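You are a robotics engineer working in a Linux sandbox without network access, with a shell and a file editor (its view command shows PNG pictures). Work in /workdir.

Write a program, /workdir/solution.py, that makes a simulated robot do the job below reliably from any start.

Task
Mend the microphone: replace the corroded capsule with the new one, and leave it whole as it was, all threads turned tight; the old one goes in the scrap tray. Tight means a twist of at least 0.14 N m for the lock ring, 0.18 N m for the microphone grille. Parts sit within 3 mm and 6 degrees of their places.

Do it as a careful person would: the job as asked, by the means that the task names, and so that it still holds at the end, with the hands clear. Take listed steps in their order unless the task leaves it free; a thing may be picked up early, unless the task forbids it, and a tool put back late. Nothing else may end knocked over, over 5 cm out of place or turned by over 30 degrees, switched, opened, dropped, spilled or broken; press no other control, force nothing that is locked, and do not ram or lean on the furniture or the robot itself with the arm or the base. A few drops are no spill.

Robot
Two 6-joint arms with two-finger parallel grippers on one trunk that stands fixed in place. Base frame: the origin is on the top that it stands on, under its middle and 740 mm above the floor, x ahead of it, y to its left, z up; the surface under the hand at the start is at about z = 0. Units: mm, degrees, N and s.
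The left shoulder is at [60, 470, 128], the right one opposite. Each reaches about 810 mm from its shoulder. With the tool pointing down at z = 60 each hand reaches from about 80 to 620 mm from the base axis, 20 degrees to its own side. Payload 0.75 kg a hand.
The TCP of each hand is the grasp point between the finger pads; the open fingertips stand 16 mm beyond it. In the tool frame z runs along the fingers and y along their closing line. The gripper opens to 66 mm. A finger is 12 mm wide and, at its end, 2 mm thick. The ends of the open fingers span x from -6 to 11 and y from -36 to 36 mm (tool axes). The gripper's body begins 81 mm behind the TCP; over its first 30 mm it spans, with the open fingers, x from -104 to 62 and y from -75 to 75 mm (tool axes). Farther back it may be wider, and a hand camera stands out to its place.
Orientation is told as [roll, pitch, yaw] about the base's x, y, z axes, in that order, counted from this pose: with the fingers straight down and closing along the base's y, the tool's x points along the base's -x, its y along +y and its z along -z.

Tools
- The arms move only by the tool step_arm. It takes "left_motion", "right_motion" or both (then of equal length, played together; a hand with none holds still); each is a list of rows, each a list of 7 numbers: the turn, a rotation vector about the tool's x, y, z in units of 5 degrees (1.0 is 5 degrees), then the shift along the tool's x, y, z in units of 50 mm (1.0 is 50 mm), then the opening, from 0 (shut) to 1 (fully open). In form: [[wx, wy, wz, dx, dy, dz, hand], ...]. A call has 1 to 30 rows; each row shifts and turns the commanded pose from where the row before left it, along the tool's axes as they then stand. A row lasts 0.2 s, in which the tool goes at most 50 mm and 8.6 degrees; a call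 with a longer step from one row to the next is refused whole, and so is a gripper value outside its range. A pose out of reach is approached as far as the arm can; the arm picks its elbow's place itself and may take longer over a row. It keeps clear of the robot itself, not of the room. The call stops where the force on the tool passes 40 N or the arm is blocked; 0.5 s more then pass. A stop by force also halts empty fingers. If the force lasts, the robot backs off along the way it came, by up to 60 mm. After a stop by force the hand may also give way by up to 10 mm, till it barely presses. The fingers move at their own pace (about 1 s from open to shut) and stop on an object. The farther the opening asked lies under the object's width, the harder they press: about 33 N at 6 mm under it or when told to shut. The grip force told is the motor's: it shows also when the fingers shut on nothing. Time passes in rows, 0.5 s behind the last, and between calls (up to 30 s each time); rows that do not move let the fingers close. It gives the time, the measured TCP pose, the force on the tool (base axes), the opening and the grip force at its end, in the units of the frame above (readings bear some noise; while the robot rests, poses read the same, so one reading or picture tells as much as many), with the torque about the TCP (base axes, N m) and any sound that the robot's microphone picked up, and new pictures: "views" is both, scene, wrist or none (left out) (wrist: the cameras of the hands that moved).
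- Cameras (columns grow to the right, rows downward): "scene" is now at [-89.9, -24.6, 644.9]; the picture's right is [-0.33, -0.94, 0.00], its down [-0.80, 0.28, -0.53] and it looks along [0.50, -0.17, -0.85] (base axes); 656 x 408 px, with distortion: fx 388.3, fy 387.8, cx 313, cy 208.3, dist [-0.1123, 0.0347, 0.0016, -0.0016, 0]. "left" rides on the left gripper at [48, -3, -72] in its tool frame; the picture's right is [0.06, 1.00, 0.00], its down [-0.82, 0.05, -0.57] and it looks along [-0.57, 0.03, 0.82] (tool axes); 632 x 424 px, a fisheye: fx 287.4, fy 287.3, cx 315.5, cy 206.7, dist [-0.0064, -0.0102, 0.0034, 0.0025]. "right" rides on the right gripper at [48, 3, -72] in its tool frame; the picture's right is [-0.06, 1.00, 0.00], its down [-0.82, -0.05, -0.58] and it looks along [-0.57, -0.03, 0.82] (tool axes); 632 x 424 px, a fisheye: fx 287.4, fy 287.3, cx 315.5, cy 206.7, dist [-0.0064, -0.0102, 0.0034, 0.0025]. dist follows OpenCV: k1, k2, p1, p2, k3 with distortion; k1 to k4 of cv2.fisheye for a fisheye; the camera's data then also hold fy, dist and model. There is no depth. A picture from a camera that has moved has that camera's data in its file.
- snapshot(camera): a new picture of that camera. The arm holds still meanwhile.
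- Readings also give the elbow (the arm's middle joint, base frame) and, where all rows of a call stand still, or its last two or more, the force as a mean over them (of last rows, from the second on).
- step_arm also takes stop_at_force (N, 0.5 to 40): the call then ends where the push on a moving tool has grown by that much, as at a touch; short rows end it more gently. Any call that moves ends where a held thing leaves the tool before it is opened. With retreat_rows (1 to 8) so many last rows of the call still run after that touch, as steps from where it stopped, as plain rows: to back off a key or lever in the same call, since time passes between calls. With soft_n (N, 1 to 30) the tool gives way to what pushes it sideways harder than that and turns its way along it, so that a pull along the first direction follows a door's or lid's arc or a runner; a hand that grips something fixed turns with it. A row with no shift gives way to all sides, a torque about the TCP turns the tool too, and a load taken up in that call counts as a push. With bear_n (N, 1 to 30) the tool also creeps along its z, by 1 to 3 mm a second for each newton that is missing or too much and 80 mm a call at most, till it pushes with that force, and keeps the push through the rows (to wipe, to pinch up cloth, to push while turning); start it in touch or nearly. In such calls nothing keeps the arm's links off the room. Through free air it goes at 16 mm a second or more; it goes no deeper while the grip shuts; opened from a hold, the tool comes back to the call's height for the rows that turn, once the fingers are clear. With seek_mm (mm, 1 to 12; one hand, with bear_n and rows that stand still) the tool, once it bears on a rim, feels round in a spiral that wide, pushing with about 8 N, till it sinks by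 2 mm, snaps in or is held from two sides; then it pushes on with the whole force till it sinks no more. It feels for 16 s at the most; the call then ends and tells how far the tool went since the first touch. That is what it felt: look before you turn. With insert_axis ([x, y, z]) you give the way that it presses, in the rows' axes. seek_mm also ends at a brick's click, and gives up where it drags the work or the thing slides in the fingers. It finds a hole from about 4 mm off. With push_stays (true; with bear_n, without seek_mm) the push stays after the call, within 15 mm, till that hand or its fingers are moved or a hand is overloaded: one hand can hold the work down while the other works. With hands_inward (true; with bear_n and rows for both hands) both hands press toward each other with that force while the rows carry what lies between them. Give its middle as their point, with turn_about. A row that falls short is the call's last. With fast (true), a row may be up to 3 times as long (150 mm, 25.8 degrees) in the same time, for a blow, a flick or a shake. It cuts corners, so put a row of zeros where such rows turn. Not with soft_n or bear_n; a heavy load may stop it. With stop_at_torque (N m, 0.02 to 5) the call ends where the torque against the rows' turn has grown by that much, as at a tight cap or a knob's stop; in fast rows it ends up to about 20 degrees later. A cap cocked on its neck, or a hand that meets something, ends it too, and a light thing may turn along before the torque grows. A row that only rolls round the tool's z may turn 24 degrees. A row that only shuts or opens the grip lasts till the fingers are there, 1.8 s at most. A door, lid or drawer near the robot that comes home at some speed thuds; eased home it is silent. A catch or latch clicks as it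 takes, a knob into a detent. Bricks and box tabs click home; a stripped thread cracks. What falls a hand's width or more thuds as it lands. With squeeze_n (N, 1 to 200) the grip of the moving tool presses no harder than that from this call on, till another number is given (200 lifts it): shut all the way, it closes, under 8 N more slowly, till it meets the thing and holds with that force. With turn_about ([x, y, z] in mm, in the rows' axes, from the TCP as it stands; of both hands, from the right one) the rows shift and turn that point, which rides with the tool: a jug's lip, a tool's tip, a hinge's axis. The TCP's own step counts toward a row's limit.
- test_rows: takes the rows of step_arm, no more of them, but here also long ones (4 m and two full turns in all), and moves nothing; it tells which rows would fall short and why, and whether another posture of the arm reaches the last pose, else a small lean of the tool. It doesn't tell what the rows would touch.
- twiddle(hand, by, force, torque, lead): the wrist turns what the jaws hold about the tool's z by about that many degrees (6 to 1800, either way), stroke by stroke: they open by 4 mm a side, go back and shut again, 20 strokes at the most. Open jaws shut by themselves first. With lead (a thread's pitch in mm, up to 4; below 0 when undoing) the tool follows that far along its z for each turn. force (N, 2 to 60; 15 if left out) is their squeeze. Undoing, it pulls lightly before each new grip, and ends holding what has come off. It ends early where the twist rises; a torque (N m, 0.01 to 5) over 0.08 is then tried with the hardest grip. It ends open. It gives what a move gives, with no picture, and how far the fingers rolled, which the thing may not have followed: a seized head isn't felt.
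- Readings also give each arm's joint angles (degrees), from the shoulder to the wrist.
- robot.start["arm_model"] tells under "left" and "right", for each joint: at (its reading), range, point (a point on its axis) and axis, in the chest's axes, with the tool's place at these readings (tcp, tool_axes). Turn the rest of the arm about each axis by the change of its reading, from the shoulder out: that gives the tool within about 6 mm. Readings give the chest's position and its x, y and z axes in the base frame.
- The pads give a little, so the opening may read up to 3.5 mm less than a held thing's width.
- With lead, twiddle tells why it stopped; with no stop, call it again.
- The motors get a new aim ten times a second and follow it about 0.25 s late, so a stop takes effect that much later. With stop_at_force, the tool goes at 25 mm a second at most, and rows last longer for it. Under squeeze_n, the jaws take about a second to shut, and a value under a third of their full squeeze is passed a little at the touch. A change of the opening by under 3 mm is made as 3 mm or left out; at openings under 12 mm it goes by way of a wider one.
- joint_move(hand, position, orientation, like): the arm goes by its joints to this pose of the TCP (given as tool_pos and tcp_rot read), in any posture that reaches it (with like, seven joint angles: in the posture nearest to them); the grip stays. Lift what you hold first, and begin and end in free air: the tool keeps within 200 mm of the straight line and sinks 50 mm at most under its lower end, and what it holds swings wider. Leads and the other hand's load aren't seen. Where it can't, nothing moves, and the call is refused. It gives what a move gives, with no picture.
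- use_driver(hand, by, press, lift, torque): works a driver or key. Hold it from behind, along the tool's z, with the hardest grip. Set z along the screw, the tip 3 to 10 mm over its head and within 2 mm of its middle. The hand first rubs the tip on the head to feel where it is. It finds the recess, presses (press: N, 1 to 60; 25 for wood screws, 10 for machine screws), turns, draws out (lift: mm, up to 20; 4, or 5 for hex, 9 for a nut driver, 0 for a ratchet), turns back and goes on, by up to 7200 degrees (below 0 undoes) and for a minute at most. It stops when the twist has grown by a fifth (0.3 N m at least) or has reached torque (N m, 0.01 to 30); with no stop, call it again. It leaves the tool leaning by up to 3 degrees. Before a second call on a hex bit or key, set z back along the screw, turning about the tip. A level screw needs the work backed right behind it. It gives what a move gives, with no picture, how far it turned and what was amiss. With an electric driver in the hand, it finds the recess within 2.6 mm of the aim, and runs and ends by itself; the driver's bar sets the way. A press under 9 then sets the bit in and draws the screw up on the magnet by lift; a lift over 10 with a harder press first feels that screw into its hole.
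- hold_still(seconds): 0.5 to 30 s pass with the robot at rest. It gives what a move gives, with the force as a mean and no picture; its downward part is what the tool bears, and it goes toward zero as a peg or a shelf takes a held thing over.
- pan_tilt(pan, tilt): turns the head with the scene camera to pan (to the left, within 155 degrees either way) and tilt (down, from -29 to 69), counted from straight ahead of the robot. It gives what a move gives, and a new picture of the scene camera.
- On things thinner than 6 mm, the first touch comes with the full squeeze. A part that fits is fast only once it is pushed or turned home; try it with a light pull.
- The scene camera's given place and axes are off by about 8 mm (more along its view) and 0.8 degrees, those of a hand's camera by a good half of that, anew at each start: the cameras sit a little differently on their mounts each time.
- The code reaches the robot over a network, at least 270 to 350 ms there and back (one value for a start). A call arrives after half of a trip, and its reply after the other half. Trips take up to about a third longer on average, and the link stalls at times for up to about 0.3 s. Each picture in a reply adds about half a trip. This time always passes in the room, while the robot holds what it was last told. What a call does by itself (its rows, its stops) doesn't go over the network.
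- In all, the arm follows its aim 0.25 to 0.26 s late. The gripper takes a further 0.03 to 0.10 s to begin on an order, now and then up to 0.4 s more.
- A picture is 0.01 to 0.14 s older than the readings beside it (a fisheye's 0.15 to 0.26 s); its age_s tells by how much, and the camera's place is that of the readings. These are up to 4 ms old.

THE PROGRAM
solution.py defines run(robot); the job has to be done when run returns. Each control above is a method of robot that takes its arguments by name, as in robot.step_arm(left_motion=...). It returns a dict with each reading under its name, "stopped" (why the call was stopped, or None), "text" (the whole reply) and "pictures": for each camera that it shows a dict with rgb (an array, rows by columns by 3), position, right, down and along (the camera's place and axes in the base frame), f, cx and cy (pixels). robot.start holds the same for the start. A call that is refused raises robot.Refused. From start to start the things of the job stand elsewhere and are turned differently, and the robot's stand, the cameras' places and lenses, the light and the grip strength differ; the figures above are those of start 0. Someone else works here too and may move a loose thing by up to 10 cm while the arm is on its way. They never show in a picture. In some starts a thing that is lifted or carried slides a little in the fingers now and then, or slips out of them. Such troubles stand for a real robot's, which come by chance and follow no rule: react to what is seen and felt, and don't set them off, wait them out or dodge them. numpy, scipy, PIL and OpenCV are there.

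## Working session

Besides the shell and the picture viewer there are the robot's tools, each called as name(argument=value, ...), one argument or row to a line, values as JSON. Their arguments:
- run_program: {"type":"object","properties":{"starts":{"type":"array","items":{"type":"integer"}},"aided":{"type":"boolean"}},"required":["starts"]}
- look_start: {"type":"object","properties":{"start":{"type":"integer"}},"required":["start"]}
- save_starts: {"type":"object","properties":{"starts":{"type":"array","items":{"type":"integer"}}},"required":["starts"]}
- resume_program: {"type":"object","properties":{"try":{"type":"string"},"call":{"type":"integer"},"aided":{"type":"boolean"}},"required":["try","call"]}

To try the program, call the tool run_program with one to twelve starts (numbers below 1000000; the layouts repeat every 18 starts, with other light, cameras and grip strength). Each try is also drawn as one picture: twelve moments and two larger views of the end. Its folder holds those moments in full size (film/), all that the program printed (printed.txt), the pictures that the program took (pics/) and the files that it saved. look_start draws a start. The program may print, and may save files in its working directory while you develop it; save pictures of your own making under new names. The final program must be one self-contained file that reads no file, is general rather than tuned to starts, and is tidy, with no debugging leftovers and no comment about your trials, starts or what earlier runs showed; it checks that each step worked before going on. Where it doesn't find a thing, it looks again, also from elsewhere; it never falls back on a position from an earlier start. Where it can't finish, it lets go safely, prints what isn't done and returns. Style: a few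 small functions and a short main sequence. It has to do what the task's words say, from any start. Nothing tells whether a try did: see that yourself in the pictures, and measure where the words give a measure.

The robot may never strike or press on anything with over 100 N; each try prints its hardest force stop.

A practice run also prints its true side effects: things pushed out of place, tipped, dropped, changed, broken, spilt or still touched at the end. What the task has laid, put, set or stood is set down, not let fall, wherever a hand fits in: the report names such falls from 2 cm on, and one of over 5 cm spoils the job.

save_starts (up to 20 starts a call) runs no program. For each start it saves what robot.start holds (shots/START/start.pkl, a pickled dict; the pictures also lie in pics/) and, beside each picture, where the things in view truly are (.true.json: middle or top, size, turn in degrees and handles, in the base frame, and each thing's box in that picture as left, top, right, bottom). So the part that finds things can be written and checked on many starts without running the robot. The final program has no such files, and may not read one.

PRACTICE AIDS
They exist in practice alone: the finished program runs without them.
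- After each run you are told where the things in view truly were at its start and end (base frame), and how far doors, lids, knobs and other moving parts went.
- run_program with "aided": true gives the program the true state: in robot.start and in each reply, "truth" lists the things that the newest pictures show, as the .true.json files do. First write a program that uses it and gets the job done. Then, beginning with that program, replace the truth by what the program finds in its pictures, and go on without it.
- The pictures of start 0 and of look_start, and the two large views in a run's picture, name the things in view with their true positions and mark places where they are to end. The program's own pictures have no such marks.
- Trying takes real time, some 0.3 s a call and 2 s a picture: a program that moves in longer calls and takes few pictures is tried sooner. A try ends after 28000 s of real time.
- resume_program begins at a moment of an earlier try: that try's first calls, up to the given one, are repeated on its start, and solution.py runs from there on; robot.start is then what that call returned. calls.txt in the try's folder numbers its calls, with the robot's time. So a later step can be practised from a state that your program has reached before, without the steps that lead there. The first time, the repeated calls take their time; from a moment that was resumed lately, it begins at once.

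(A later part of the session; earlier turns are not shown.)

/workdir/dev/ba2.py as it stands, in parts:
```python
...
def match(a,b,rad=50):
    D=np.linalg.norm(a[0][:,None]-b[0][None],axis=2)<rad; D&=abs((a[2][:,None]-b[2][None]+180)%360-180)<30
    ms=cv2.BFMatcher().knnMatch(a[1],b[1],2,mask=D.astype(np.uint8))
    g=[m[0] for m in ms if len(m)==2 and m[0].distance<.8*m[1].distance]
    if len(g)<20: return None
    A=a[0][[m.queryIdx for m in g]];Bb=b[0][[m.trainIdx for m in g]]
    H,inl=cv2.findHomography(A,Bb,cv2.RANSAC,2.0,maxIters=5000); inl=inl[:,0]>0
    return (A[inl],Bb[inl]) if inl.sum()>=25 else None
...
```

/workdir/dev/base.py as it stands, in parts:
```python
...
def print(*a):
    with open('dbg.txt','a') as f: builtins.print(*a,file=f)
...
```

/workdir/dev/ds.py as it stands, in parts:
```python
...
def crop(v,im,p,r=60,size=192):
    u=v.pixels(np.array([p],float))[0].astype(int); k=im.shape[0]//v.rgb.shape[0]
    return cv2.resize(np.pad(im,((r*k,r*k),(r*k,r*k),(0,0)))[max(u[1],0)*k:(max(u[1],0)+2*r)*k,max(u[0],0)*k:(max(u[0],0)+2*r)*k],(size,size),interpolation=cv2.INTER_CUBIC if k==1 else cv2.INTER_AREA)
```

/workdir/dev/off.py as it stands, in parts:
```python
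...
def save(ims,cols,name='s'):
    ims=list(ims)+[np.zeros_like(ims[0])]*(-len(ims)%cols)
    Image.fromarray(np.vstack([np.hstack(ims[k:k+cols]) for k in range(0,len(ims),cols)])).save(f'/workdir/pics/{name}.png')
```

```bash
cd /workdir && cat src/b_arms.py
```

```text
# ---------------------------------------------------------------- arms

class Setback(Exception):
    """A step went wrong; it may be tried again after a new look."""


class Arm:
    """One arm. Poses are true ones: the readings corrected by what calibrate() finds."""

    def __init__(self, link, side):
        self.link, self.side, self.sign = link, side, 1 if side == "left" else -1
        start = link.reading
        model = start["arm_model"][side]
        chest = np.array(start["chest position"])
        self.at = np.array(model["at"])[JOINTS]
        self.limits = np.array(model["range"])[JOINTS]
        self.points = np.array(model["point"])[JOINTS] + chest
        self.hinges = unit(np.array(model["axis"])[JOINTS])
        self.home = np.array(model["tcp"]) + chest, Rotation.from_matrix(np.array(model["tool_axes"]).T).as_matrix()
        self.offsets = np.zeros(6)
        view, (p, axes) = View(start["pictures"][side]), self.read_pose()
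        self.mount = axes.T @ (view.place - p), axes.T @ view.axes
        self.aim = p, axes
        self.sag = self.lag = np.zeros(6)
        self.opening = 1.0

    def read(self, name):
        return np.array(self.link.reading[f"{self.side}_{name}"])

    def read_pose(self):
        return self.read("tool_pos"), Rotation.from_euler("xyz", self.read("tcp_rot"), degrees=True).as_matrix() @ pointing(0)

    def forward(self, q, with_slopes=False):
        axes, shift, points, hinges = np.eye(3), np.zeros(3), [], []
        for point, hinge, step in zip(self.points, self.hinges, turn(self.hinges * (q - self.at)[:, None])):
            points.append(axes @ point + shift)
            hinges.append(axes @ hinge)
            shift, axes = shift + axes @ (point - step @ point), axes @ step
        p, axes = axes @ self.home[0] + shift, axes @ self.home[1]
        if with_slopes:
            return p, axes, np.c_[np.radians(np.cross(hinges, p - np.array(points))), hinges].T
        return p, axes

    def inverse(self, p, axes, q):
        """Joint angles near q for a pose, or None if it is out of reach."""
        for _ in range(60):
            at, facing, slopes = self.forward(q, True)
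            miss = np.r_[p - at, turn_of(axes @ facing.T)]
            if abs(miss).max() < 0.01:
                return q
            step = np.linalg.solve(slopes.T @ slopes + 1e-4 * np.eye(6), slopes.T @ miss)
            q = q + step * min(1, 15 / abs(step).max())
        return None

    def joints(self):
        rough = self.read("joint angles")[JOINTS]
        fine = self.inverse(*self.read_pose(), rough)
        return rough if fine is None else fine

    def pose(self):
        return self.forward(self.joints() + self.offsets)

    def place_camera(self, view):
        p, axes = self.forward(view.joints + self.offsets)
        view.place, view.axes = p + axes @ self.mount[0], axes @ self.mount[1]
        view.tool = p, axes
        return view

    def view(self, reply):
        view = View(reply["pictures"][self.side])
        view.arm, view.joints = self, self.joints()
        return self.place_camera(view)

    def look(self):
        return self.view(self.play([[0.0] * 6 + [self.opening]], views="wrist"))

    def play(self, rows, **options):
        for first in range(0, len(rows), 30):
            reply = self.link.step(**{self.side + "_motion": rows[first:first + 30]}, **options)
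            if reply["stopped"]:
                self.aim = self.read_pose()
                break
        self.opening = rows[-1][6]
        return reply

    def solve(self, p, axes, bend=22):
        """Joint angles for a pose, within the joints' ranges and with the elbow up and both it and the wrist bent, or None."""
        bearing = self.bearing(p)
        twist = wrapped(np.degrees(np.arctan2(-axes[0, 1], axes[1, 1])) - bearing)
        q = self.inverse(p, axes, np.array([-self.sign * bearing, 10, 65, 0, 105, self.sign * twist]))
        if q is not None:
            q = wrapped(q - self.offsets)
            if (q > self.limits[:, 0] + [6, 6, bend, 6, 132, 3]).all() and (q < self.limits[:, 1] - 3).all():
                return q
        return None

    def bearing(self, p):
        """The direction from the shoulder to a point, as a yaw."""
        return np.degrees(np.arctan2(*(p - self.points[0])[1::-1]))

    def twist(self):
        """How far the hand is turned from the middle of its roll, anticlockwise from above."""
        return self.sign * self.joints()[5]

    def down(self, p, twist=None):
        return pointing(self.bearing(p) + (self.twist() if twist is None else twist) + self.sign * self.offsets[5])

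    def rows_to(self, goal, pace=40.0):
        """Rows that take the commanded pose along a straight line to the pose of some joint angles."""
        (start, facing), end = self.aim, self.forward(goal)[0]
        now = self.joints()
        count = int(max(np.linalg.norm(end - start) / pace, 1))
        while True:
            lead = turn_of(facing @ self.forward(now)[1].T)
            way = [turn(lead * (1 - t)) @ self.forward(now + t * (goal - now))[1] for t in np.linspace(0, 1, count + 1)]
            turns = np.array([turn_of(a.T @ b) for a, b in zip(way, way[1:])])
            excess = max(np.linalg.norm(turns, axis=1).max() / 8, np.linalg.norm(end - start) / count / pace)
            if excess <= 1:
                break
            count = int(count * excess) + 1
        self.aim = end, way[-1]
        return [[*(step / 5).tolist(), *(axes.T @ (end - start) / count / 50).tolist(), self.opening] for step, axes in zip(turns, way)]

    def move(self, p, axes, pace=40.0, goal=None):
        """One straight move that allows for the joints' friction and sag; gives how far it fell short."""
        now = self.joints()
        if goal is None:
            goal = self.inverse(p, axes, now + self.offsets)
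            if goal is None:
                raise Setback("a place is out of reach")
            goal = goal - self.offsets
        if self.play(self.rows_to(goal + self.sag + PLAY * np.clip((goal - now) / 0.15, -1, 1), pace))["stopped"]:
            raise Setback("a move was stopped: " + self.link.reading["stopped"])
        self.lag = goal - self.joints()
        return self.pose()[0] - p

    def learn_sag(self):
        """Allow for the last move's lag from now on; the roll bears no load, so its lag is an error in the commanded pose."""
        self.sag = np.clip(self.sag + 0.7 * np.r_[self.lag[:5], 0], -3, 3)
        self.aim = self.aim[0], self.aim[1] @ turn([0, 0, 0.7 * self.sign * self.lag[5]])

    def settle(self, p, axes, within=0.7, tries=6, pace=25.0):
        """Close in on a pose, in free air."""
        for _ in range(tries):
            at, facing = self.pose()
            if max(apart(at, p), abs(at[2] - p[2]) - 1.5, np.linalg.norm(turn_of(facing @ axes.T)) - 0.2) < within:
                return
            self.move(p, axes, pace)
            self.learn_sag()

    def descend(self, p, axes, step=12.0):
        """Go straight down in short steps; False as soon as something holds the hand up."""
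        top = self.pose()[0][2]
        for z in np.linspace(top, p[2], int(abs(top - p[2]) / step) + 2)[1:]:
            short = self.move(level(p, z), axes, 8.0)[2]
            if short > 8 or short > 2.5 and self.read("wrist_force")[2] > 9:
                return False
            self.learn_sag()
        return True

    def rise(self, z, step=200.0):
        """Go straight up to a height, or a little toward the shoulder where that is out of reach."""
        p, axes = self.pose()
        if p[2] < z - 3:
            if self.inverse(level(p, z), axes, self.joints() + self.offsets) is None:
                p = p + 40 * unit(level(self.points[0] - p, 0))
            for height in np.linspace(p[2], z, int((z - p[2]) / step) + 2)[1:]:
                self.move(level(p, height), axes, min(step, 25.0))
                self.learn_sag()

    def travel(self, p, axes):
        """Go to a pose by way of a height that clears everything."""
        over = level(p, max(p[2], SAFE))
        goal = self.solve(over, axes)
        if goal is None:
            raise Setback("a place is out of reach")
        if apart(self.pose()[0], p) > 25 or abs(goal - self.joints()).max() > 30:
            self.rise(SAFE)
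            self.move(over, axes, goal=goal)
            self.learn_sag()
        if np.linalg.norm(self.pose()[0] - p) > 6:
            self.move(p, axes, 25.0)
            self.learn_sag()

    def roll(self, angle, rise=0.0, step=22.0, **options):
        """Turn the hand anticlockwise, as seen from above, about its own axis."""
        count = int(abs(angle) / step) + 1
        p, axes = self.aim
        self.aim = p - axes[:, 2] * rise, axes @ turn([0, 0, -angle])
        return self.play([[0.0, 0.0, -angle / count / 5, 0.0, 0.0, -rise / count / 50, self.opening]] * count, **options)

    def grip(self, width, **options):
        self.play([[0.0] * 6 + [float(np.clip(width / 66, 0, 1))]], **options)
        return self.width()

    def width(self):
        return float(self.read("width"))


class Link:
    """The robot, with its newest readings kept."""

    def __init__(self, robot):
        self.robot, self.reading = robot, robot.start

    def step(self, **arguments):
        """Play rows; one that falls short ends the call just as a stop does."""
        reply = self.robot.step_arm(**arguments)
        self.reading = dict(reply, stopped=reply["stopped"] or "out of reach" * ("out of reach" in reply["text"]))
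        return self.reading
```

```bash
cd /workdir && cat src/d_vision.py
```

```text
# ---------------------------------------------------------------- finding things

WOOD, MAT, GREY, BRASS, ORANGE, RED, DARK, UNSEEN = range(8)
TINTS = np.array([(0, 0), (-0.41, -0.17), (-0.19, -0.33), (0.02, 0.7), (0.37, 0.26), (0.62, -0.27)], np.float32)
BENCH = level_grid(-80, 460, -460, 460, 0, 4.0)
BODY = [(np.array([x, y * side, 0.0]), radius, top) for side in (-1, 1) for x, y, radius, top in
        ((0, 0, 46, 110), (0, 0, 28, 900), (60, 470, 107, 18), (60, 470, 66, 230), (-80, 470, 70, 80))]
MAST = [(48, 0), (48, 40)]
FOOT = [([(62, 2), (62, 10)], GREY)]
THREAD = 1080


def colours(view):
    """Each pixel's colour class, judged against the bench's wood."""
    if not hasattr(view, "classes"):
        gaps = tint_gaps(view, TINTS)
        view.classes, light = (gaps[..., 0] ** 2 + gaps[..., 1] ** 2).argmin(0).astype(np.uint8), gaps[0, ..., 2]
        view.classes[(view.classes == GREY) & (light < -0.9) | (view.classes < GREY) & (light < -1.45)] = DARK
    return view.classes


def colours_at(view, points):
    uv = view.pixels(points).astype(np.float32)
    return cv2.remap(colours(view), uv[..., 0], uv[..., 1], cv2.INTER_NEAREST, borderValue=UNSEEN)


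def share(views, colour, z):
    """For each cell of the bench at a height, the share of the views that show a colour there."""
    seen = np.array([colours_at(view, BENCH + UP * z) for view in views])
    return ((seen == colour).sum(0) / ((seen < DARK).sum(0) + 0.1 * len(views))).astype(np.float32)


def disc_mean(image, radius):
    size = 2 * round(radius / 4) + 1
    disc = cv2.getStructuringElement(cv2.MORPH_ELLIPSE, (size, size)).astype(np.float32)
    return cv2.filter2D(image, -1, disc / disc.sum())


def blobs(views, colour, radius, z, count=1, earlier=None):
    """The places where a patch of a colour and size stands out most, and didn't in earlier views, with how well it does."""
    image = share(views, colour, z)
    if earlier:
        image = np.maximum(image - 0.8 * share(earlier, colour, z), 0)
    score = 2 * disc_mean(image, radius) - disc_mean(image, 1.4 * radius + 4) - disc_mean(image, 2 * radius + 4)
    score[np.min([apart(BENCH, at) - size for at, size, _ in BODY], axis=0) < 0] = -9
    score[BENCH[..., 0] > BENCH[-1, 0, 0] - radius] = -9
    found = []
    for _ in range(count):
        cell = np.unravel_index(score.argmax(), score.shape)
        found.append((BENCH[cell].copy(), score[cell]))
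        score[apart(BENCH, BENCH[cell]) < 2 * radius] = -9
    return found


def frame_of(axis):
    side = unit(np.cross(axis, UP if abs(axis[2]) < 0.7 else [1.0, 0, 0]))
    return np.c_[side, np.cross(axis, side), axis]


def circle(radius, z, count):
    angles = np.linspace(0, 2 * np.pi, count, endpoint=False)
    return np.c_[radius * np.cos(angles), radius * np.sin(angles), np.full(count, z)]


def skin_of(profile):
    """Patches of a round thing's surface: their places, normals as long as their areas, and colours."""
    places, normals, paints = [], [], []
    for (r0, z0, _), (r1, z1, colour) in zip([(0, 0, None)] + profile, profile):
        count = int(np.hypot(r1 - r0, z1 - z0) / 4) + 1 if colour is not None else 0
        for t in (np.arange(count) + 0.5) / count:
            radius = r0 + t * (r1 - r0)
            places.append(circle(radius, z0 + t * (z1 - z0), 20))
            normals.append(circle(z1 - z0, r0 - r1, 20) * radius / count)
            paints += [colour] * 20
    return np.vstack(places), np.vstack(normals), np.array(paints)


def likeness(views, skin, feet, axis):
    """How well the colours in the views agree with a thing at each of some places, 1 at best."""
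    places, normals, paints = skin
    axes, total, area = frame_of(axis), 0.0, 0.0
    for view in views:
        weight = normals @ axes.T @ unit(view.place - feet[0])
        front = weight > 0
        seen = colours_at(view, feet[:, None] + places[front] @ axes.T)
        agree = np.where(seen == paints[front], 1.0, np.where(seen < DARK, -0.3, 0.0))
        total, area = total + agree @ weight[front], area + np.linalg.norm(normals, axis=1).sum() / 4
    return total / area


def best(entries):
    return max(entries, key=lambda entry: entry[0])


def best_pose(views, part, poses, reach, step):
    """Of some (middle, axis) poses, each shifted about on a grid, the one where a part stands out most."""
    shifts, tried = level_grid(-reach, reach + 0.1, -reach, reach + 0.1, 0, step).reshape(-1, 3), []
    aura = [(r + 3, z + 3 * np.sign(z - part.height / 2)) for r, z, _ in part.profile]
    for middle, axis in poses:
        foot, axes = middle - axis * part.height / 2, frame_of(axis)
        feet = foot + shifts
        around = [colours_at(view, feet[:, None] + outline(view, aura, foot, axes)[0][::3] @ axes.T) for view in views]
        score = likeness(views, part.skin, feet, axis) - (np.hstack(around) == part.colour).mean(1)
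        tried.append((score.max(), middle + shifts[score.argmax()], axis))
    return best(tried)


def measure(views, part, middle, axis, reach):
    """Place a part in a known attitude by its colours, then by its edges: how well both agree, foot and axis."""
    headings = (0,) if round(axis[2]) else (0, -10, 10)
    score, middle, axis = best_pose(views, part, [(middle, turn(UP * angle) @ axis) for angle in headings], reach, reach / 9)
    ways = np.eye(6)[[0, 1] + [2] * (len(views) > 1) + [5] * (len(headings) > 1)]
    rough = middle - axis * part.height / 2
    quality, foot, fine = fit_round(views, part.marks(axis), rough, axis, ways, (6, 5, 3, 2))
    return (score + quality, foot, fine) if np.linalg.norm(foot - rough) < 15 else (score, rough, axis)


def rest_pose(views, part, near, floors):
    """How a part rests near a place, on one of some floors: standing, on its head, or lying either way round."""
    found = []
    for axes, rise in (([UP], part.height / 2), ([-UP], part.height / 2), (circle(1, 0, 12), part.radius - 1)):
        _, middle, axis = best_pose(views, part, [(level(near, floor + rise), axis) for axis in axes for floor in floors], 24, 3)
        found += [measure(views, part, middle, turn(UP * angle) @ axis, 6) for angle in ((0,) if axis[2] else (0, 90, 180, 270))]
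    dbg('   rest', part.name, ' '.join(f'{s:.2f}' for s, *_ in found))  # dbg
    return best(found)


def outline(view, shape, foot, axes):
    """A round thing's outline: points in the thing's own axes, their pixels and outward normals."""
    skin = np.vstack([circle(r, z, 90) for r, z, *_ in shape])
    pixels = view.pixels(foot + skin @ axes.T)
    ring = cv2.convexHull(pixels.astype(np.float32), returnPoints=False).ravel()
    ring = np.r_[ring, ring[0]]
    way = np.r_[0, np.cumsum(np.linalg.norm(np.diff(pixels[ring], axis=0), axis=1))]
    stations = np.linspace(0, way[-1], 120, endpoint=False)
    points = np.array([np.interp(stations, way, skin[ring, k]) for k in range(3)]).T
    pixels = view.pixels(foot + points @ axes.T)
    ahead = np.roll(pixels, -1, 0) - np.roll(pixels, 1, 0) + 1e-9
    return points, pixels, unit(ahead[:, ::-1] * [1, -1])


def hide(view, colour, shape, foot, axis=UP):
    """Rule out a colour where it belongs to a known thing."""
    pixels = view.pixels(foot + np.vstack([circle(r + 3, z, 40) for r, z, *_ in shape]) @ frame_of(axis).T)
    pixels, mask = pixels[pixels[:, 0] > -999].astype(np.int32), np.zeros_like(colours(view))
    if len(pixels):
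        view.classes[(cv2.fillConvexPoly(mask, cv2.convexHull(pixels), 1) > 0) & (view.classes == colour)] = UNSEEN


def edge_offsets(view, colour, pixels, normals, reach):
    """How far along each normal the edge of a colour (or any edge) lies, and whether one shows there."""
    steps = np.arange(-reach - 3, reach + 3.1, 0.5)
    uv = (pixels[:, None] + steps[:, None] * normals[:, None]).astype(np.float32)
    rgb, inside = (cv2.remap(x.astype(np.float32), uv[..., 0], uv[..., 1], cv2.INTER_LINEAR)
                   for x in (view.rgb, np.isin(colours(view), [GREY, DARK] if colour == GREY else colour)))
    slope = np.linalg.norm(rgb[:, 8:-4] - rgb[:, 4:-8], axis=2)
    change = 1 if colour is None else np.clip(inside[:, :-12] - inside[:, 12:], 0, 1)
    score = slope * change * ((uv > 0) & (uv < view.rgb.shape[1::-1])).all((1, 2))[:, None]
    best = score.argmax(1)
    weight = np.clip(slope - 0.6 * slope[np.arange(len(best)), best][:, None], 0, None)
    weight = weight * (abs(np.arange(slope.shape[1]) - best[:, None]) <= 3)
    return weight @ steps[6:-6] / (weight.sum(1) + 1e-9), score.max(1) > 12


def fit_round(views, marks, foot, axis=UP, ways=np.eye(6)[:2], reaches=(10, 5, 3, 2)):
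    """Shift and tip a round thing in some ways till its marks, each a shape and a colour, meet the edges seen."""
    axes = frame_of(axis)

    def moved(x):
        step = x @ ways
        return foot + step[:3], turn(step[3:]) @ axes

    for reach in reaches:
        edges = []
        for view, (shape, colour) in product(views, marks):
            points, pixels, normals = outline(view, shape, foot, axes)
            offsets, found = edge_offsets(view, colour, pixels, normals, reach)
            edges.append((view, points[found], (pixels + normals * offsets[:, None])[found], normals[found]))

        def misses(x):
            at, facing = moved(x)
            gaps = [((view.pixels(at + points @ facing.T) - seen) * normals).sum(1) for view, points, seen, normals in edges]
            return np.concatenate(gaps + [0.05 * x])

        fit = least_squares(misses, np.zeros(len(ways)), loss="cauchy", f_scale=reach / 4)
        foot, axes = moved(fit.x)
    return (abs(fit.fun[:-len(ways)]) < 1).sum() / (120 * len(edges)), foot, axes[:, 2]


@dataclass(eq=False)
class Part:
    """A round part: how it looks, how it is held, where it belongs and where it is."""
    name: str
    colour: int
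    profile: list           # radius, height and colour, from its foot to its top
    edges: dict             # shapes and colours to measure it by: standing (1), lying (0), on its head (-1); else its outline
    alike: float            # least likeness and least share of edges at which it counts as seen on the microphone
    crisp: float
    plain: float            # least sum of the two at which it counts as seen elsewhere
    hold: float             # height of the TCP over its foot
    width: float            # what the jaws read on it
    squeeze: float
    seat: float             # height of its foot in the microphone
    leeway: float           # from this far above its seat it slides home by itself
    soft: bool = False
    pitch: float = 0.0
    twist: float = 0.0
    flat: int = 0           # angle between the flats round its side

    def __post_init__(self):
        self.skin = skin_of(self.profile)
        self.radius, self.height = max(r for r, *_ in self.profile), self.profile[-1][1]
        self.foot, self.axis, self.mounted, self.known = None, UP, True, False
        self.holder, self.grasp, self.misses, self.margin, self.wound = None, None, 0, MARGIN, THREAD
        self.askew = self.laid = self.inspected = False

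    def rests(self, foot, axis, askew=False):
        self.foot, self.axis, self.askew, self.mounted = foot, axis, askew, False
        self.known = self.inspected = True

    def lost(self):
        return not (self.mounted or self.known or self.holder)

    def marks(self, axis=UP):
        return self.edges.get(round(axis[2]), [(self.profile, self.colour)])

    def give(self):
        """How much less than its width the jaws may read on it."""
        return 9 if self.soft else 4.5

    def middle(self):
        return self.foot + self.axis * self.height / 2


def rims(*circles):
    return [([rim], None) for rim in circles]


def capsule(name, colour):
    profile = [(7, 0, DARK), (7, 11, DARK), (13, 11, colour), (13, 14, colour), (11, 36, colour), (9, 36.5, colour), (0, 36.5, GREY)]
    edges = {1: [([(9, 36.5)], GREY)], 0: [([(11, 11), (11, 36)], colour)], -1: rims((7, 0), (13, 11))}
    return Part(name, colour, profile, edges, alike=0.1, crisp=0.4, plain=0.54,
                hold=37, width=20.8, squeeze=20, seat=109, leeway=6)


def make_parts():
    dome = [(22, 0, DARK)] + [(r, z, GREY) for r, z in [(25.5, 0), (26.3, 12), (26.3, 45), (24.4, 58), (20, 64), (9, 67), (0, 68)]]
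    sock = [(r, z, ORANGE) for r, z in [(18.1, 0), (18.1, 21.5), (14.1, 29.5), (0, 29.5)]]
    band = [(14, 0, None), (19, 0, GREY), (19, 15, GREY), (11.8, 15, GREY)]
    band_edges = {1: rims((18.7, 15), (11.8, 15)), -1: rims((18.7, 0), (13.8, 0))}
    return (Part("grille", GREY, dome, {-1: rims((25.5, 0), (22, 0))}, alike=0.35, crisp=0.2, plain=0.75,
                 hold=34, width=49.7, squeeze=20, seat=100, leeway=15, pitch=1.5, twist=0.18, flat=30),
            Part("foam sock", ORANGE, sock, {-1: rims((11.5, 0))}, alike=0.5, crisp=0.4, plain=0.9,
                 hold=25, width=33, squeeze=1, seat=126, leeway=10, soft=True),
            Part("lock ring", GREY, band, band_edges, alike=0.75, crisp=0.48, plain=0.88,
                 hold=19, width=35.2, squeeze=25, seat=111.5, leeway=19, pitch=1.0, twist=0.14, flat=45),
            capsule("old capsule", ORANGE), capsule("new capsule", BRASS))
```

```bash
cd /workdir && cat dev/inhand.py; for s in 3014 3016; do echo == $s; grep -n -B8 -A22 "SETBACK the old capsule isn't on" runs/059_start$s/dbg.txt | cut -c1-200 | head -50; done
```

```text
import glob,re,collections,numpy as np,sys
D=collections.defaultdict(list)
for f in sorted(glob.glob('/workdir/runs/03[5-9]_*/dbg.txt')+glob.glob('/workdir/runs/0[4-9][0-9]_*/dbg.txt')):
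    cur=None
    for l in open(f):
        if l.startswith('CARRY'):
            m=re.match(r'CARRY (grille|foam sock|lock ring|old capsule|new capsule) (\w+) (\S+).*-> \[\s*(\S+)\s+(\S+)\s+(\S+)\s*\]',l)
            cur=m and dict(part=m[1],slant=m[3],mic=float(m[6])>90)
        elif cur and 'in hand' in l and 'true-tcp' in l and cur['mic']:
            m=re.search(r'(\d\.\d+) shift \[(.*?)\] pitch (\S+) .*array\(\[(.*?)\]\), (\d+)',l)
            if m: D[cur['part']].append((f.split('/')[3],cur['slant'],float(m[1]),[float(x) for x in m[2].split()],float(m[3]),float(m[4].split(',')[2]),int(m[5])))
            cur=None
for k,v in D.items():
    q=np.array([r[2] for r in v]); n=np.array([np.linalg.norm(r[3]) for r in v]); p=np.abs([r[4] for r in v])
    print(k,len(v),'q',np.percentile(q,[2,10,50]).round(2),'shift',np.percentile(n,[50,90,98]).round(1),'pitch',np.percentile(p,[50,90,98]).round(1))
    for r,a,b,c in zip(v,q,n,p):
        if a<np.percentile(q,4) or b>np.percentile(n,92) or c>np.percentile(p,95): print('    ',r)
== 3014
72-      [157] 188_right M[288,-8,60]-115 N[132,38,18]-101 F[136,-160,15]-93 R[286,-314,7]-163 G[154,-63,34]-25
73-   part lock ring score 1.8 flipped 1.14 [ 290.32 -312.87    0.  ] [0. 0. 1.] moved [-1.68 -0.87]
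74-CARRY old capsule right 0 [290.7   -8.56 109.  ] [0. 0. 1.] -> [ 268. -184.    4.] [0. 0. 1.]
75-      [160] 191_right M[288,-8,60]-115 N[132,38,18]-101 F[136,-160,15]-93 G[154,-63,34]-25 O[288,-9,127]-114
76-   mic [290.05  -7.87] moved [-0.66  0.69] 0.94
77-   mounted old capsule 0 likeness 0.1 edges 0.54 [ 0.35 -0.21 -0.82]
78-   mounted old capsule 8 likeness 0.06 edges 0.21 [ 1.39 -0.82 10.15]
79-   mounted old capsule 16 likeness 0.05 edges 0.12 [-0.09  0.06 14.58]
80:SETBACK the old capsule isn't on the microphone
81-[160] setback t=308 l p=[231.2 331.9 259.8] tw=-31 F=[ 0.5 -0.1  0.5] Tz=0.04 w=66.0 g=0.1  
82-[160] setback t=308 r p=[294.6  -6.6 210.7] tw=-5 F=[ -5.2 -11.6  -4.8] Tz=0.02 w=40.5 g=0.0  
83-fixtures [292.  -8.   0.] 0.7191373 [ 272. -184.    0.] 0.8775079
84-   blob [288.  72.   0.] 0.20230761
85-      [172] 205_left M[288,-8,60]-115 N[132,38,18]-101 F[136,-160,15]-93 R[286,-314,7]-163 G[154,-63,34]-25 O[288,-9,127]-114
86-      [176] 209_left M[288,-8,60]-115 N[132,38,18]-101 F[136,-160,15]-93 R[286,-314,7]-163 G[154,-63,34]-25 O[288,-9,127]-114
87-      [180] 214_left M[288,-8,60]-115 N[132,38,18]-101 F[136,-160,15]-93 R[286,-314,7]-163 G[154,-63,34]-25 O[288,-9,127]-114
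88-   rest old capsule -0.00 0.16 -0.00 -0.04 -0.01 -0.02
89-   inspect old capsule [288.  72.   0.] -> 0.16 [291.04  46.31  29.38] [ 0.  0. -1.]
90-      [184] 218_right M[288,-8,60]-115 N[132,38,18]-101 F[136,-160,15]-93 G[154,-63,34]-25 O[288,-9,127]-114
91-   mic [289.91  -8.1 ] moved [-2.09 -0.1 ] 0.93
92-   mounted old capsule 0 likeness 0.1 edges 0.63 [ 0.37 -0.17 -0.38]
93-   mounted old capsule 8 likeness 0.09 edges 0.64 [ 0.38 -0.17 -0.36]
94-   mounted old capsule 16 likeness -0.03 edges 0.12 [ 0.58 -0.26 13.74]
95-fixtures [292.  -8.   0.] 0.8603529 [ 272. -184.    0.] 0.82448053
96-   blob [ 328. -136.    0.] 0.15208474
97-      [207] 244_right M[288,-8,60]-115 N[132,38,18]-101 F[136,-160,15]-93 R[286,-314,7]-163 G[154,-63,34]-25 O[288,-9,127]-114
98-      [211] 248_right M[288,-8,60]-115 N[132,38,18]-101 F[136,-160,15]-93 R[286,-314,7]-163 G[154,-63,34]-25 O[288,-9,127]-114
99-      [215] 252_right M[288,-8,60]-115 N[132,38,18]-101 F[136,-160,15]-93 R[286,-314,7]-163 G[154,-63,34]-25 O[288,-9,127]-114
100-   rest old capsule -0.18 0.07 -0.13 -0.13 -0.13 -0.13
101-   inspect old capsule [ 328. -136.    0.] -> 0.07 [ 303.98 -135.76   47.25] [ 0.  0. -1.]
102-   blob [ 336. -180.    0.] 0.128838
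== 3016
72-      [162] 195_left M[311,53,60]-55 N[113,211,18]-158 F[180,122,15]-85 R[292,212,16]-52 G[169,18,34]-14 O[311,53,127]-55
73-   part lock ring score 1.83 flipped 1.24 [301.   212.31   8.5 ] [0. 0. 1.] moved [1.   0.31]
74-CARRY old capsule left -30 [318.28  52.53 109.  ] [0. 0. 1.] -> [ 168. -124.    4.] [0. 0. 1.]
75-      [165] 198_left M[311,53,60]-55 N[113,211,18]-158 F[180,122,15]-85 R[292,212,16]-52 G[169,18,34]-14 O[311,53,127]-55
76-   mic [319.66  53.21] moved [1.38 0.68] 0.88
77-   mounted old capsule 0 likeness 0.36 edges 0.4 [ 0.53  0.31 -0.9 ]
78-   mounted old capsule 8 likeness 0.04 edges 0.24 [ 0.84  0.49 12.91]
79-   mounted old capsule 16 likeness 0.08 edges 0.23 [ 4.29  2.52 15.42]
80:SETBACK the old capsule isn't on the microphone
81-[165] setback t=316 l p=[263.4 149.5 211.2] tw=-3 F=[ 2.8 -4.6  1. ] Tz=-0.02 w=40.6 g=0.1  
82-[165] setback t=316 r p=[ 231.2 -325.   260.1] tw=31 F=[ 0.   0.9 -1.1] Tz=-0.02 w=66.0 g=0.1  
83-fixtures [320.  52.   0.] 0.89473855 [ 164. -124.    0.] 0.9496404
84-   blob [324.  -8.   0.] 0.62265646
85-      [176] 210_right M[311,53,60]-55 N[113,211,18]-158 F[180,122,15]-85 R[292,212,16]-52 G[169,18,34]-14 O[311,53,127]-55
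86-      [180] 215_right M[311,53,60]-55 N[113,211,18]-158 F[180,122,15]-85 R[292,212,16]-52 G[169,18,34]-14 O[311,53,127]-55
87-      [184] 219_right M[311,53,60]-55 N[113,211,18]-158 F[180,122,15]-85 R[292,212,16]-52 G[169,18,34]-14 O[311,53,127]-55
88-   rest old capsule 0.00 0.11 0.01 0.00 0.00 0.00
89-   inspect old capsule [324.  -8.   0.] -> 0.11 [288.68   2.89  38.51] [ 0.  0. -1.]
90-      [188] 224_left M[311,53,60]-55 N[113,211,18]-158 F[180,122,15]-85 R[292,212,16]-52 G[169,18,34]-14 O[311,53,127]-55
91-   mic [319.74  53.01] moved [-0.26  1.01] 0.95
92-   mounted old capsule 0 likeness 0.2 edges 0.66 [ 0.23  0.15 -1.27]
93-CARRY old capsule left -30 [319.74  53.01 109.  ] [0. 0. 1.] -> [ 164. -124.    4.] [0. 0. 1.]
94-      [190] 226_left M[311,53,60]-55 N[113,211,18]-158 F[180,122,15]-85 R[292,212,16]-52 G[169,18,34]-14 O[311,53,127]-55
95-   mic [319.7   53.28] moved [-0.04  0.27] 0.88
96-   mounted old capsule 0 likeness 0.32 edges 0.42 [-0.67 -0.39 -0.5 ]
97-[197] closed on old capsule t=379 l p=[316.8  56.9 143.7] tw=-2 F=[ 0.4 -1.5 -0.2] Tz=0.01 w=20.8 g=17.6  
98-      [203] 240_left M[311,53,60]-55 N[113,211,18]-158 F[180,122,15]-85 R[292,212,16]-52 G[169,18,34]-14 O[158,-124,87]-85
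99-   in hand old capsule 0.76 shift [-1.02  0.78  1.13] pitch -0.8 ('true-tcp', array([ -8.1 ,  -4.82, -16.02]), 0)
100-   tray 0.75 0.0
101-[204] entry t=390 l p=[ 165.5 -119.6   53.2] tw=-16 F=[ 0.3 -1.7  2.9] Tz=-0.04 w=20.8 g=17.9  
102-[208] lowered -0.1 t=394 l p=[ 163.1 -119.6   38.5] tw=-18 F=[-0.8  2.   2.8] Tz=-0.01 w=20.8 g=17.7  
```

```bash
cd /workdir && sed -n 102,135p runs/059_start3014/dbg.txt | grep -v "^      \[" | cut -c1-200; cat > /tmp/ms.py <<'E'
import glob,re,collections,numpy as np
D=collections.defaultdict(list)
for f in sorted(glob.glob('/workdir/runs/04[0-9]_*/dbg.txt')+glob.glob('/workdir/runs/05[0-9]_*/dbg.txt')):
    for l in open(f):
        m=re.match(r'\s+mounted (.*?) 0 likeness (\S+) edges (\S+) \[(.*)\]',l)
        if m: D[m[1]].append((float(m[2]),float(m[3]),f.split('/')[3],m[4]))
for k,v in D.items():
    a=np.array([r[:2] for r in v]); print(k,len(v),'like',np.percentile(a[:,0],[1,3,10,25,50]).round(2),'edges',np.percentile(a[:,1],[1,3,10,25,50]).round(2))
    if 'caps' in k:
        for r in v:
            if r[0]<0.2 or r[1]<0.48: print('   ',r)
E
python /tmp/ms.py
```

```text
   blob [ 336. -180.    0.] 0.128838
   rest old capsule -0.19 -0.06 -0.20 -0.21 -0.05 -0.22
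   inspect old capsule [ 336. -180.    0.] -> -0.05 [ 341.54 -189.53    8.62] [-0.24  0.97  0.  ]
   blob [336. 100.   0.] 0.11038266
   rest old capsule -0.21 -0.01 -0.26 -0.26 -0.18 -0.26
   inspect old capsule [336. 100.   0.] -> -0.01 [341.46 119.04  29.17] [ 0.  0. -1.]
   blob [380. 276.   0.] 0.10760061
   rest old capsule -0.16 -0.07 -0.14 -0.24 -0.27 -0.27
   inspect old capsule [380. 276.   0.] -> -0.07 [397.88 279.17  46.21] [ 0.  0. -1.]
   mic [290.26  -7.92] moved [-1.74  0.08] 0.93
   mounted old capsule 0 likeness 0.13 edges 0.76 [ 0.37 -0.18 -0.89]
CARRY old capsule right 0 [290.26  -7.92 109.  ] [0. 0. 1.] -> [ 272. -184.    4.] [0. 0. 1.]
   mic [290.15  -8.02] moved [-0.11 -0.1 ] 0.93
   mounted old capsule 0 likeness 0.15 edges 0.7 [ 0.4  -0.19 -0.57]
[263] closed on old capsule t=537 r p=[290.4  -8.6 146.3] tw=-5 F=[2.9 4.8 5.1] Tz=0.01 w=20.7 g=15.7  
   in hand old capsule 0.69 shift [ 4.75  0.91 -6.96] pitch 1.5 ('true-tcp', array([ -3.9 ,   0.24, -18.51]), 0)
   tray 0.8166666666666667 0.0
[270] entry t=547 r p=[ 272.6 -184.1   54.3] tw=-5 F=[0.5 1.3 0.6] Tz=-0.02 w=20.7 g=16.2  
[273] lowered -0.7 t=550 r p=[ 271.9 -184.8   40.7] tw=-4 F=[-0.1  0.   4.3] Tz=0.01 w=20.7 g=15.8  
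   part old capsule score 1.07 flipped 0.56 [ 272.09 -183.6     4.  ] [0. 0. 1.] moved [0.09 0.4 ]
grille 108 like [0.37 0.41 0.45 0.52 0.58] edges [0.38 0.38 0.4  0.43 0.48]
foam sock 253 like [-0.29 -0.26  0.76  0.79  0.82] edges [0.   0.   0.63 0.81 0.91]
lock ring 134 like [0.6  0.64 0.76 0.89 0.94] edges [0.25 0.28 0.34 0.4  0.65]
old capsule 54 like [0.03 0.08 0.11 0.2  0.28] edges [0.27 0.28 0.37 0.62 0.74]
    (-0.0, 0.31, '045_start2006', '-0.97  0.56 -1.94')
    (0.1, 0.28, '045_start2006', '-2.55  1.33 -6.71')
    (0.1, 0.26, '045_start2006', '-2.68  1.35 -6.08')
    (0.18, 0.35, '045_start2006', ' 0.06  0.11 -0.96')
    (0.12, 0.28, '045_start2006', '-2.29  1.09 -3.34')
    (0.05, 0.27, '045_start2006', '-2.14  0.99 -5.71')
    (0.19, 0.8, '045_start2007', '-0.35  0.12 -1.58')
    (0.14, 0.82, '054_start2001', '-0.41  0.14  2.56')
    (0.18, 0.67, '054_start2004', '-0.09  0.04  0.76')
    (0.23, 0.45, '059_start3012', ' 0.29 -0.13  1.78')
    (0.1, 0.54, '059_start3014', ' 0.35 -0.21 -0.82')
    (0.1, 0.63, '059_start3014', ' 0.37 -0.17 -0.38')
    (0.13, 0.76, '059_start3014', ' 0.37 -0.18 -0.89')
    (0.15, 0.7, '059_start3014', ' 0.4  -0.19 -0.57')
    (0.36, 0.4, '059_start3016', ' 0.53  0.31 -0.9 ')
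    (0.32, 0.42, '059_start3016', '-0.67 -0.39 -0.5 ')
new capsule 49 like [0.1  0.14 0.2  0.25 0.3 ] edges [0.19 0.21 0.41 0.96 1.  ]
    (0.17, 0.18, '045_start2008', '2.93 1.42 2.13')
    (0.14, 0.22, '045_start2008', '3.08 1.46 1.26')
    (0.14, 0.23, '045_start2008', '-1.16  2.72  0.93')
    (0.07, 0.2, '045_start2008', '-4.12 -2.31 -0.8 ')
    (0.17, 0.22, '045_start2008', '-1.61 -0.91  4.25')
    (0.54, 0.45, '054_start2004', ' 0.23  0.13 -1.41')
```

```bash
cd /workdir && cat dev/sheet.py | head -30; python - <<'E'
from PIL import Image
a=Image.open('/workdir/runs/059_start3014/pics/191_right.png'); b=Image.open('/workdir/runs/059_start3016/pics/198_left.png')
im=Image.new('RGB',(1264,600))
im.paste(a.crop((215,130,415,320)).resize((632,600),Image.LANCZOS),(0,0)); im.paste(b.crop((215,130,415,320)).resize((632,600),Image.LANCZOS),(632,0)); im.save('/workdir/pics/s.png')
E
```

```text
import sys
from PIL import Image, ImageDraw
def sheet(files,out,cols=2,scale=1.0,crop=None):
    ims=[]
    for f in files:
        im=Image.open(f).convert('RGB')
        if crop: im=im.crop(crop)
        im=im.resize((int(im.width*scale),int(im.height*scale)),Image.LANCZOS)
        ImageDraw.Draw(im).text((3,3),'/'.join(f.split('/')[-3:]).replace('/pics',''),fill=(255,255,0))
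        ims.append(im)
    w=max(i.width for i in ims);h=max(i.height for i in ims)
    S=Image.new('RGB',(w*cols,h*((len(ims)+cols-1)//cols)))
    for k,i in enumerate(ims): S.paste(i,(w*(k%cols),h*(k//cols)))
    S.save(out)
if __name__=='__main__':
    import argparse
    a=argparse.ArgumentParser();a.add_argument('files',nargs='+');a.add_argument('-c',type=int,default=2);a.add_argument('-s',type=float,default=1);a.add_argument('-o',default='/workdir/pics/s.png');a.add_argument('-k',default=None)
    a=a.parse_args()
    sheet(a.files,a.o,a.c,a.s,tuple(map(int,a.k.split(','))) if a.k else None)
```

View /workdir/pics/s.png

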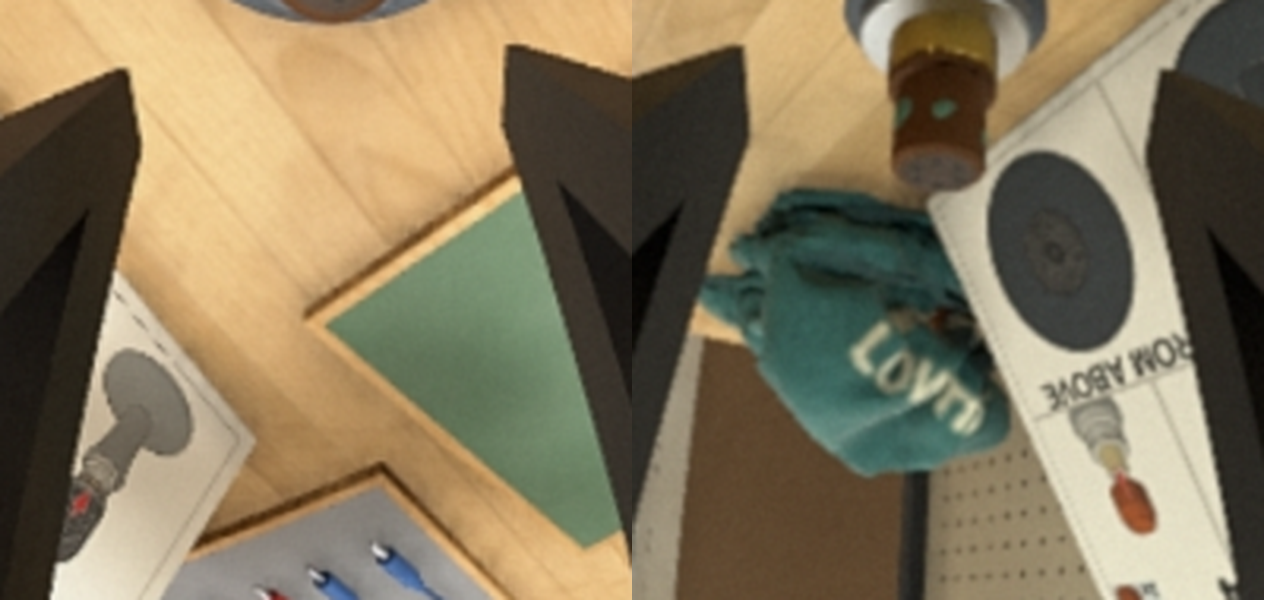

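```bash
cd /workdir && python - <<'E'
from PIL import Image
import glob
fs=['runs/059_start3014/pics/191_right.png','runs/059_start3014/pics/218_right.png']
import os
fs=[f for f in fs if os.path.exists(f)]
im=Image.new('RGB',(1264,500))
for k,f in enumerate(fs):
    a=Image.open(f); im.paste(a.crop((240,30,392,150)).resize((632,500),Image.LANCZOS),(632*k,0))
im.save('/workdir/pics/s.png')
E
cat src/c_calibration.py | head -60; grep -n "def tint_gaps" -A22 src/*.py
```

```text
# ---------------------------------------------------------------- calibration on the bench's grain

def tints(view):
    """Log red over green, log green over blue and log brightness of each pixel."""
    logs = np.log(view.smooth + 4)
    return np.dstack([logs[..., 0] - logs[..., 1], logs[..., 1] - logs[..., 2], logs.mean(2)])


def wood_tint(views):
    """The bench's tints, each from the pixels in which it isn't burnt out."""
    grid = level_grid(0, 350, -300, 300, 0, 6.0)
    samples = np.vstack([view.sample(np.dstack([tints(view), view.smooth]), grid).reshape(-1, 6) for view in views])
    a, b, light = samples.T[:3]
    woody = (a > 0.03) & (a < 0.6) & (b > 0.2) & (b < 0.95) & (light > 3.7)
    return np.array([np.median(samples[woody & (samples[:, k + 3] < 250), k]) for k in range(3)])


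def tint_gaps(view, shades):
    """How each pixel differs from the wood in some shades; a lack of red or green counts little where that is burnt out."""
    gaps = tints(view) - view.arm.wood - np.c_[shades, np.zeros(len(shades))].astype(np.float32)[:, None, None]
    return np.where((view.smooth > [250, 250, 256]) & (gaps < 0), 0.3 * gaps, gaps)


def grain_marks(view):
    """Marks in the wood's grain as seen from above: places, descriptors and directions."""
    off = tint_gaps(view, [(0, 0)])[0]
    wood = ((abs(off[..., 0]) < 0.09) & (abs(off[..., 1]) < 0.16) & (off[..., 2] > -0.7)).astype(np.uint8)
    wood = cv2.erode(cv2.morphologyEx(wood, cv2.MORPH_OPEN, np.ones((7, 7))), np.ones((5, 5)))
    grid = level_grid(-60, 450, -380, 380, 0)
    seen = view.sample(np.dstack([np.log(view.rgb + 4.0), wood[..., None] * (view.smooth < 252)]).astype(np.float32), grid)
    light, masks = seen[..., :3], ((seen[..., 3:] > 0.99) & (unit(view.place - grid)[..., 2:] > 0.4)).astype(np.float32)

    def mean(image, mask, sigma):
        return blur(image * mask, sigma) / (blur(mask, sigma) + 1e-6)

    grain, mask = ((mean(light, masks, 1) - mean(light, masks, 4)) * masks).sum(2), masks.max(2)
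    grain = np.clip(128 + 45 * grain / (np.sqrt(mean(grain ** 2, mask, 12)) + 1e-3), 15, 240).astype(np.uint8)
    finder = cv2.SIFT_create(2500, contrastThreshold=0.02, edgeThreshold=20)
    marks, looks = finder.detectAndCompute(grain, cv2.erode(mask.astype(np.uint8), np.ones((7, 7))))
    places = np.array([[m.pt[1], m.pt[0], 0] for m in marks]).reshape(-1, 3) + grid[0, 0]
    return places, looks, np.array([m.angle for m in marks])


def shared_marks(first, second):
    """Places of the marks that two views have in common."""
    (a, a_looks, a_angles), (b, b_looks, b_angles) = first, second
    none = np.zeros((0, 3)), np.zeros((0, 3))
    if min(len(a), len(b)) < 50:
        return none
    gap = (a_looks ** 2).sum(1)[:, None] + (b_looks ** 2).sum(1) - 2 * a_looks @ b_looks.T
    near = cKDTree(a).sparse_distance_matrix(cKDTree(b), 65, output_type="ndarray")
    near = near[abs((a_angles[near["i"]] - b_angles[near["j"]] + 180) % 360 - 180) < 30]
    cost = np.full(gap.shape, 1e9, np.float32)
    cost[near["i"], near["j"]] = gap[near["i"], near["j"]]
    best, two = cost.argmin(1), np.partition(cost, 1, axis=1)
    clear = (two[:, 0] < 0.64 * two[:, 1]) & (two[:, 1] < 1e9)
    a, b = a[clear], b[best[clear]]
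    if len(a) < 25:
        return none
    agree = cv2.findHomography(a[:, :2].copy(), b[:, :2].copy(), cv2.RANSAC, 2.0, maxIters=4000)[1].ravel() > 0
src/c_calibration.py:18:def tint_gaps(view, shades):
src/c_calibration.py-19-    """How each pixel differs from the wood in some shades; a lack of red or green counts little where that is burnt out."""
src/c_calibration.py-20-    gaps = tints(view) - view.arm.wood - np.c_[shades, np.zeros(len(shades))].astype(np.float32)[:, None, None]
src/c_calibration.py-21-    return np.where((view.smooth > [250, 250, 256]) & (gaps < 0), 0.3 * gaps, gaps)
src/c_calibration.py-22-
src/c_calibration.py-23-
src/c_calibration.py-24-def grain_marks(view):
src/c_calibration.py-25-    """Marks in the wood's grain as seen from above: places, descriptors and directions."""
src/c_calibration.py-26-    off = tint_gaps(view, [(0, 0)])[0]
src/c_calibration.py-27-    wood = ((abs(off[..., 0]) < 0.09) & (abs(off[..., 1]) < 0.16) & (off[..., 2] > -0.7)).astype(np.uint8)
src/c_calibration.py-28-    wood = cv2.erode(cv2.morphologyEx(wood, cv2.MORPH_OPEN, np.ones((7, 7))), np.ones((5, 5)))
src/c_calibration.py-29-    grid = level_grid(-60, 450, -380, 380, 0)
src/c_calibration.py-30-    seen = view.sample(np.dstack([np.log(view.rgb + 4.0), wood[..., None] * (view.smooth < 252)]).astype(np.float32), grid)
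src/c_calibration.py-31-    light, masks = seen[..., :3], ((seen[..., 3:] > 0.99) & (unit(view.place - grid)[..., 2:] > 0.4)).astype(np.float32)
src/c_calibration.py-32-
src/c_calibration.py-33-    def mean(image, mask, sigma):
src/c_calibration.py-34-        return blur(image * mask, sigma) / (blur(mask, sigma) + 1e-6)
src/c_calibration.py-35-
src/c_calibration.py-36-    grain, mask = ((mean(light, masks, 1) - mean(light, masks, 4)) * masks).sum(2), masks.max(2)
src/c_calibration.py-37-    grain = np.clip(128 + 45 * grain / (np.sqrt(mean(grain ** 2, mask, 12)) + 1e-3), 15, 240).astype(np.uint8)
src/c_calibration.py-38-    finder = cv2.SIFT_create(2500, contrastThreshold=0.02, edgeThreshold=20)
src/c_calibration.py-39-    marks, looks = finder.detectAndCompute(grain, cv2.erode(mask.astype(np.uint8), np.ones((7, 7))))
src/c_calibration.py-40-    places = np.array([[m.pt[1], m.pt[0], 0] for m in marks]).reshape(-1, 3) + grid[0, 0]
```

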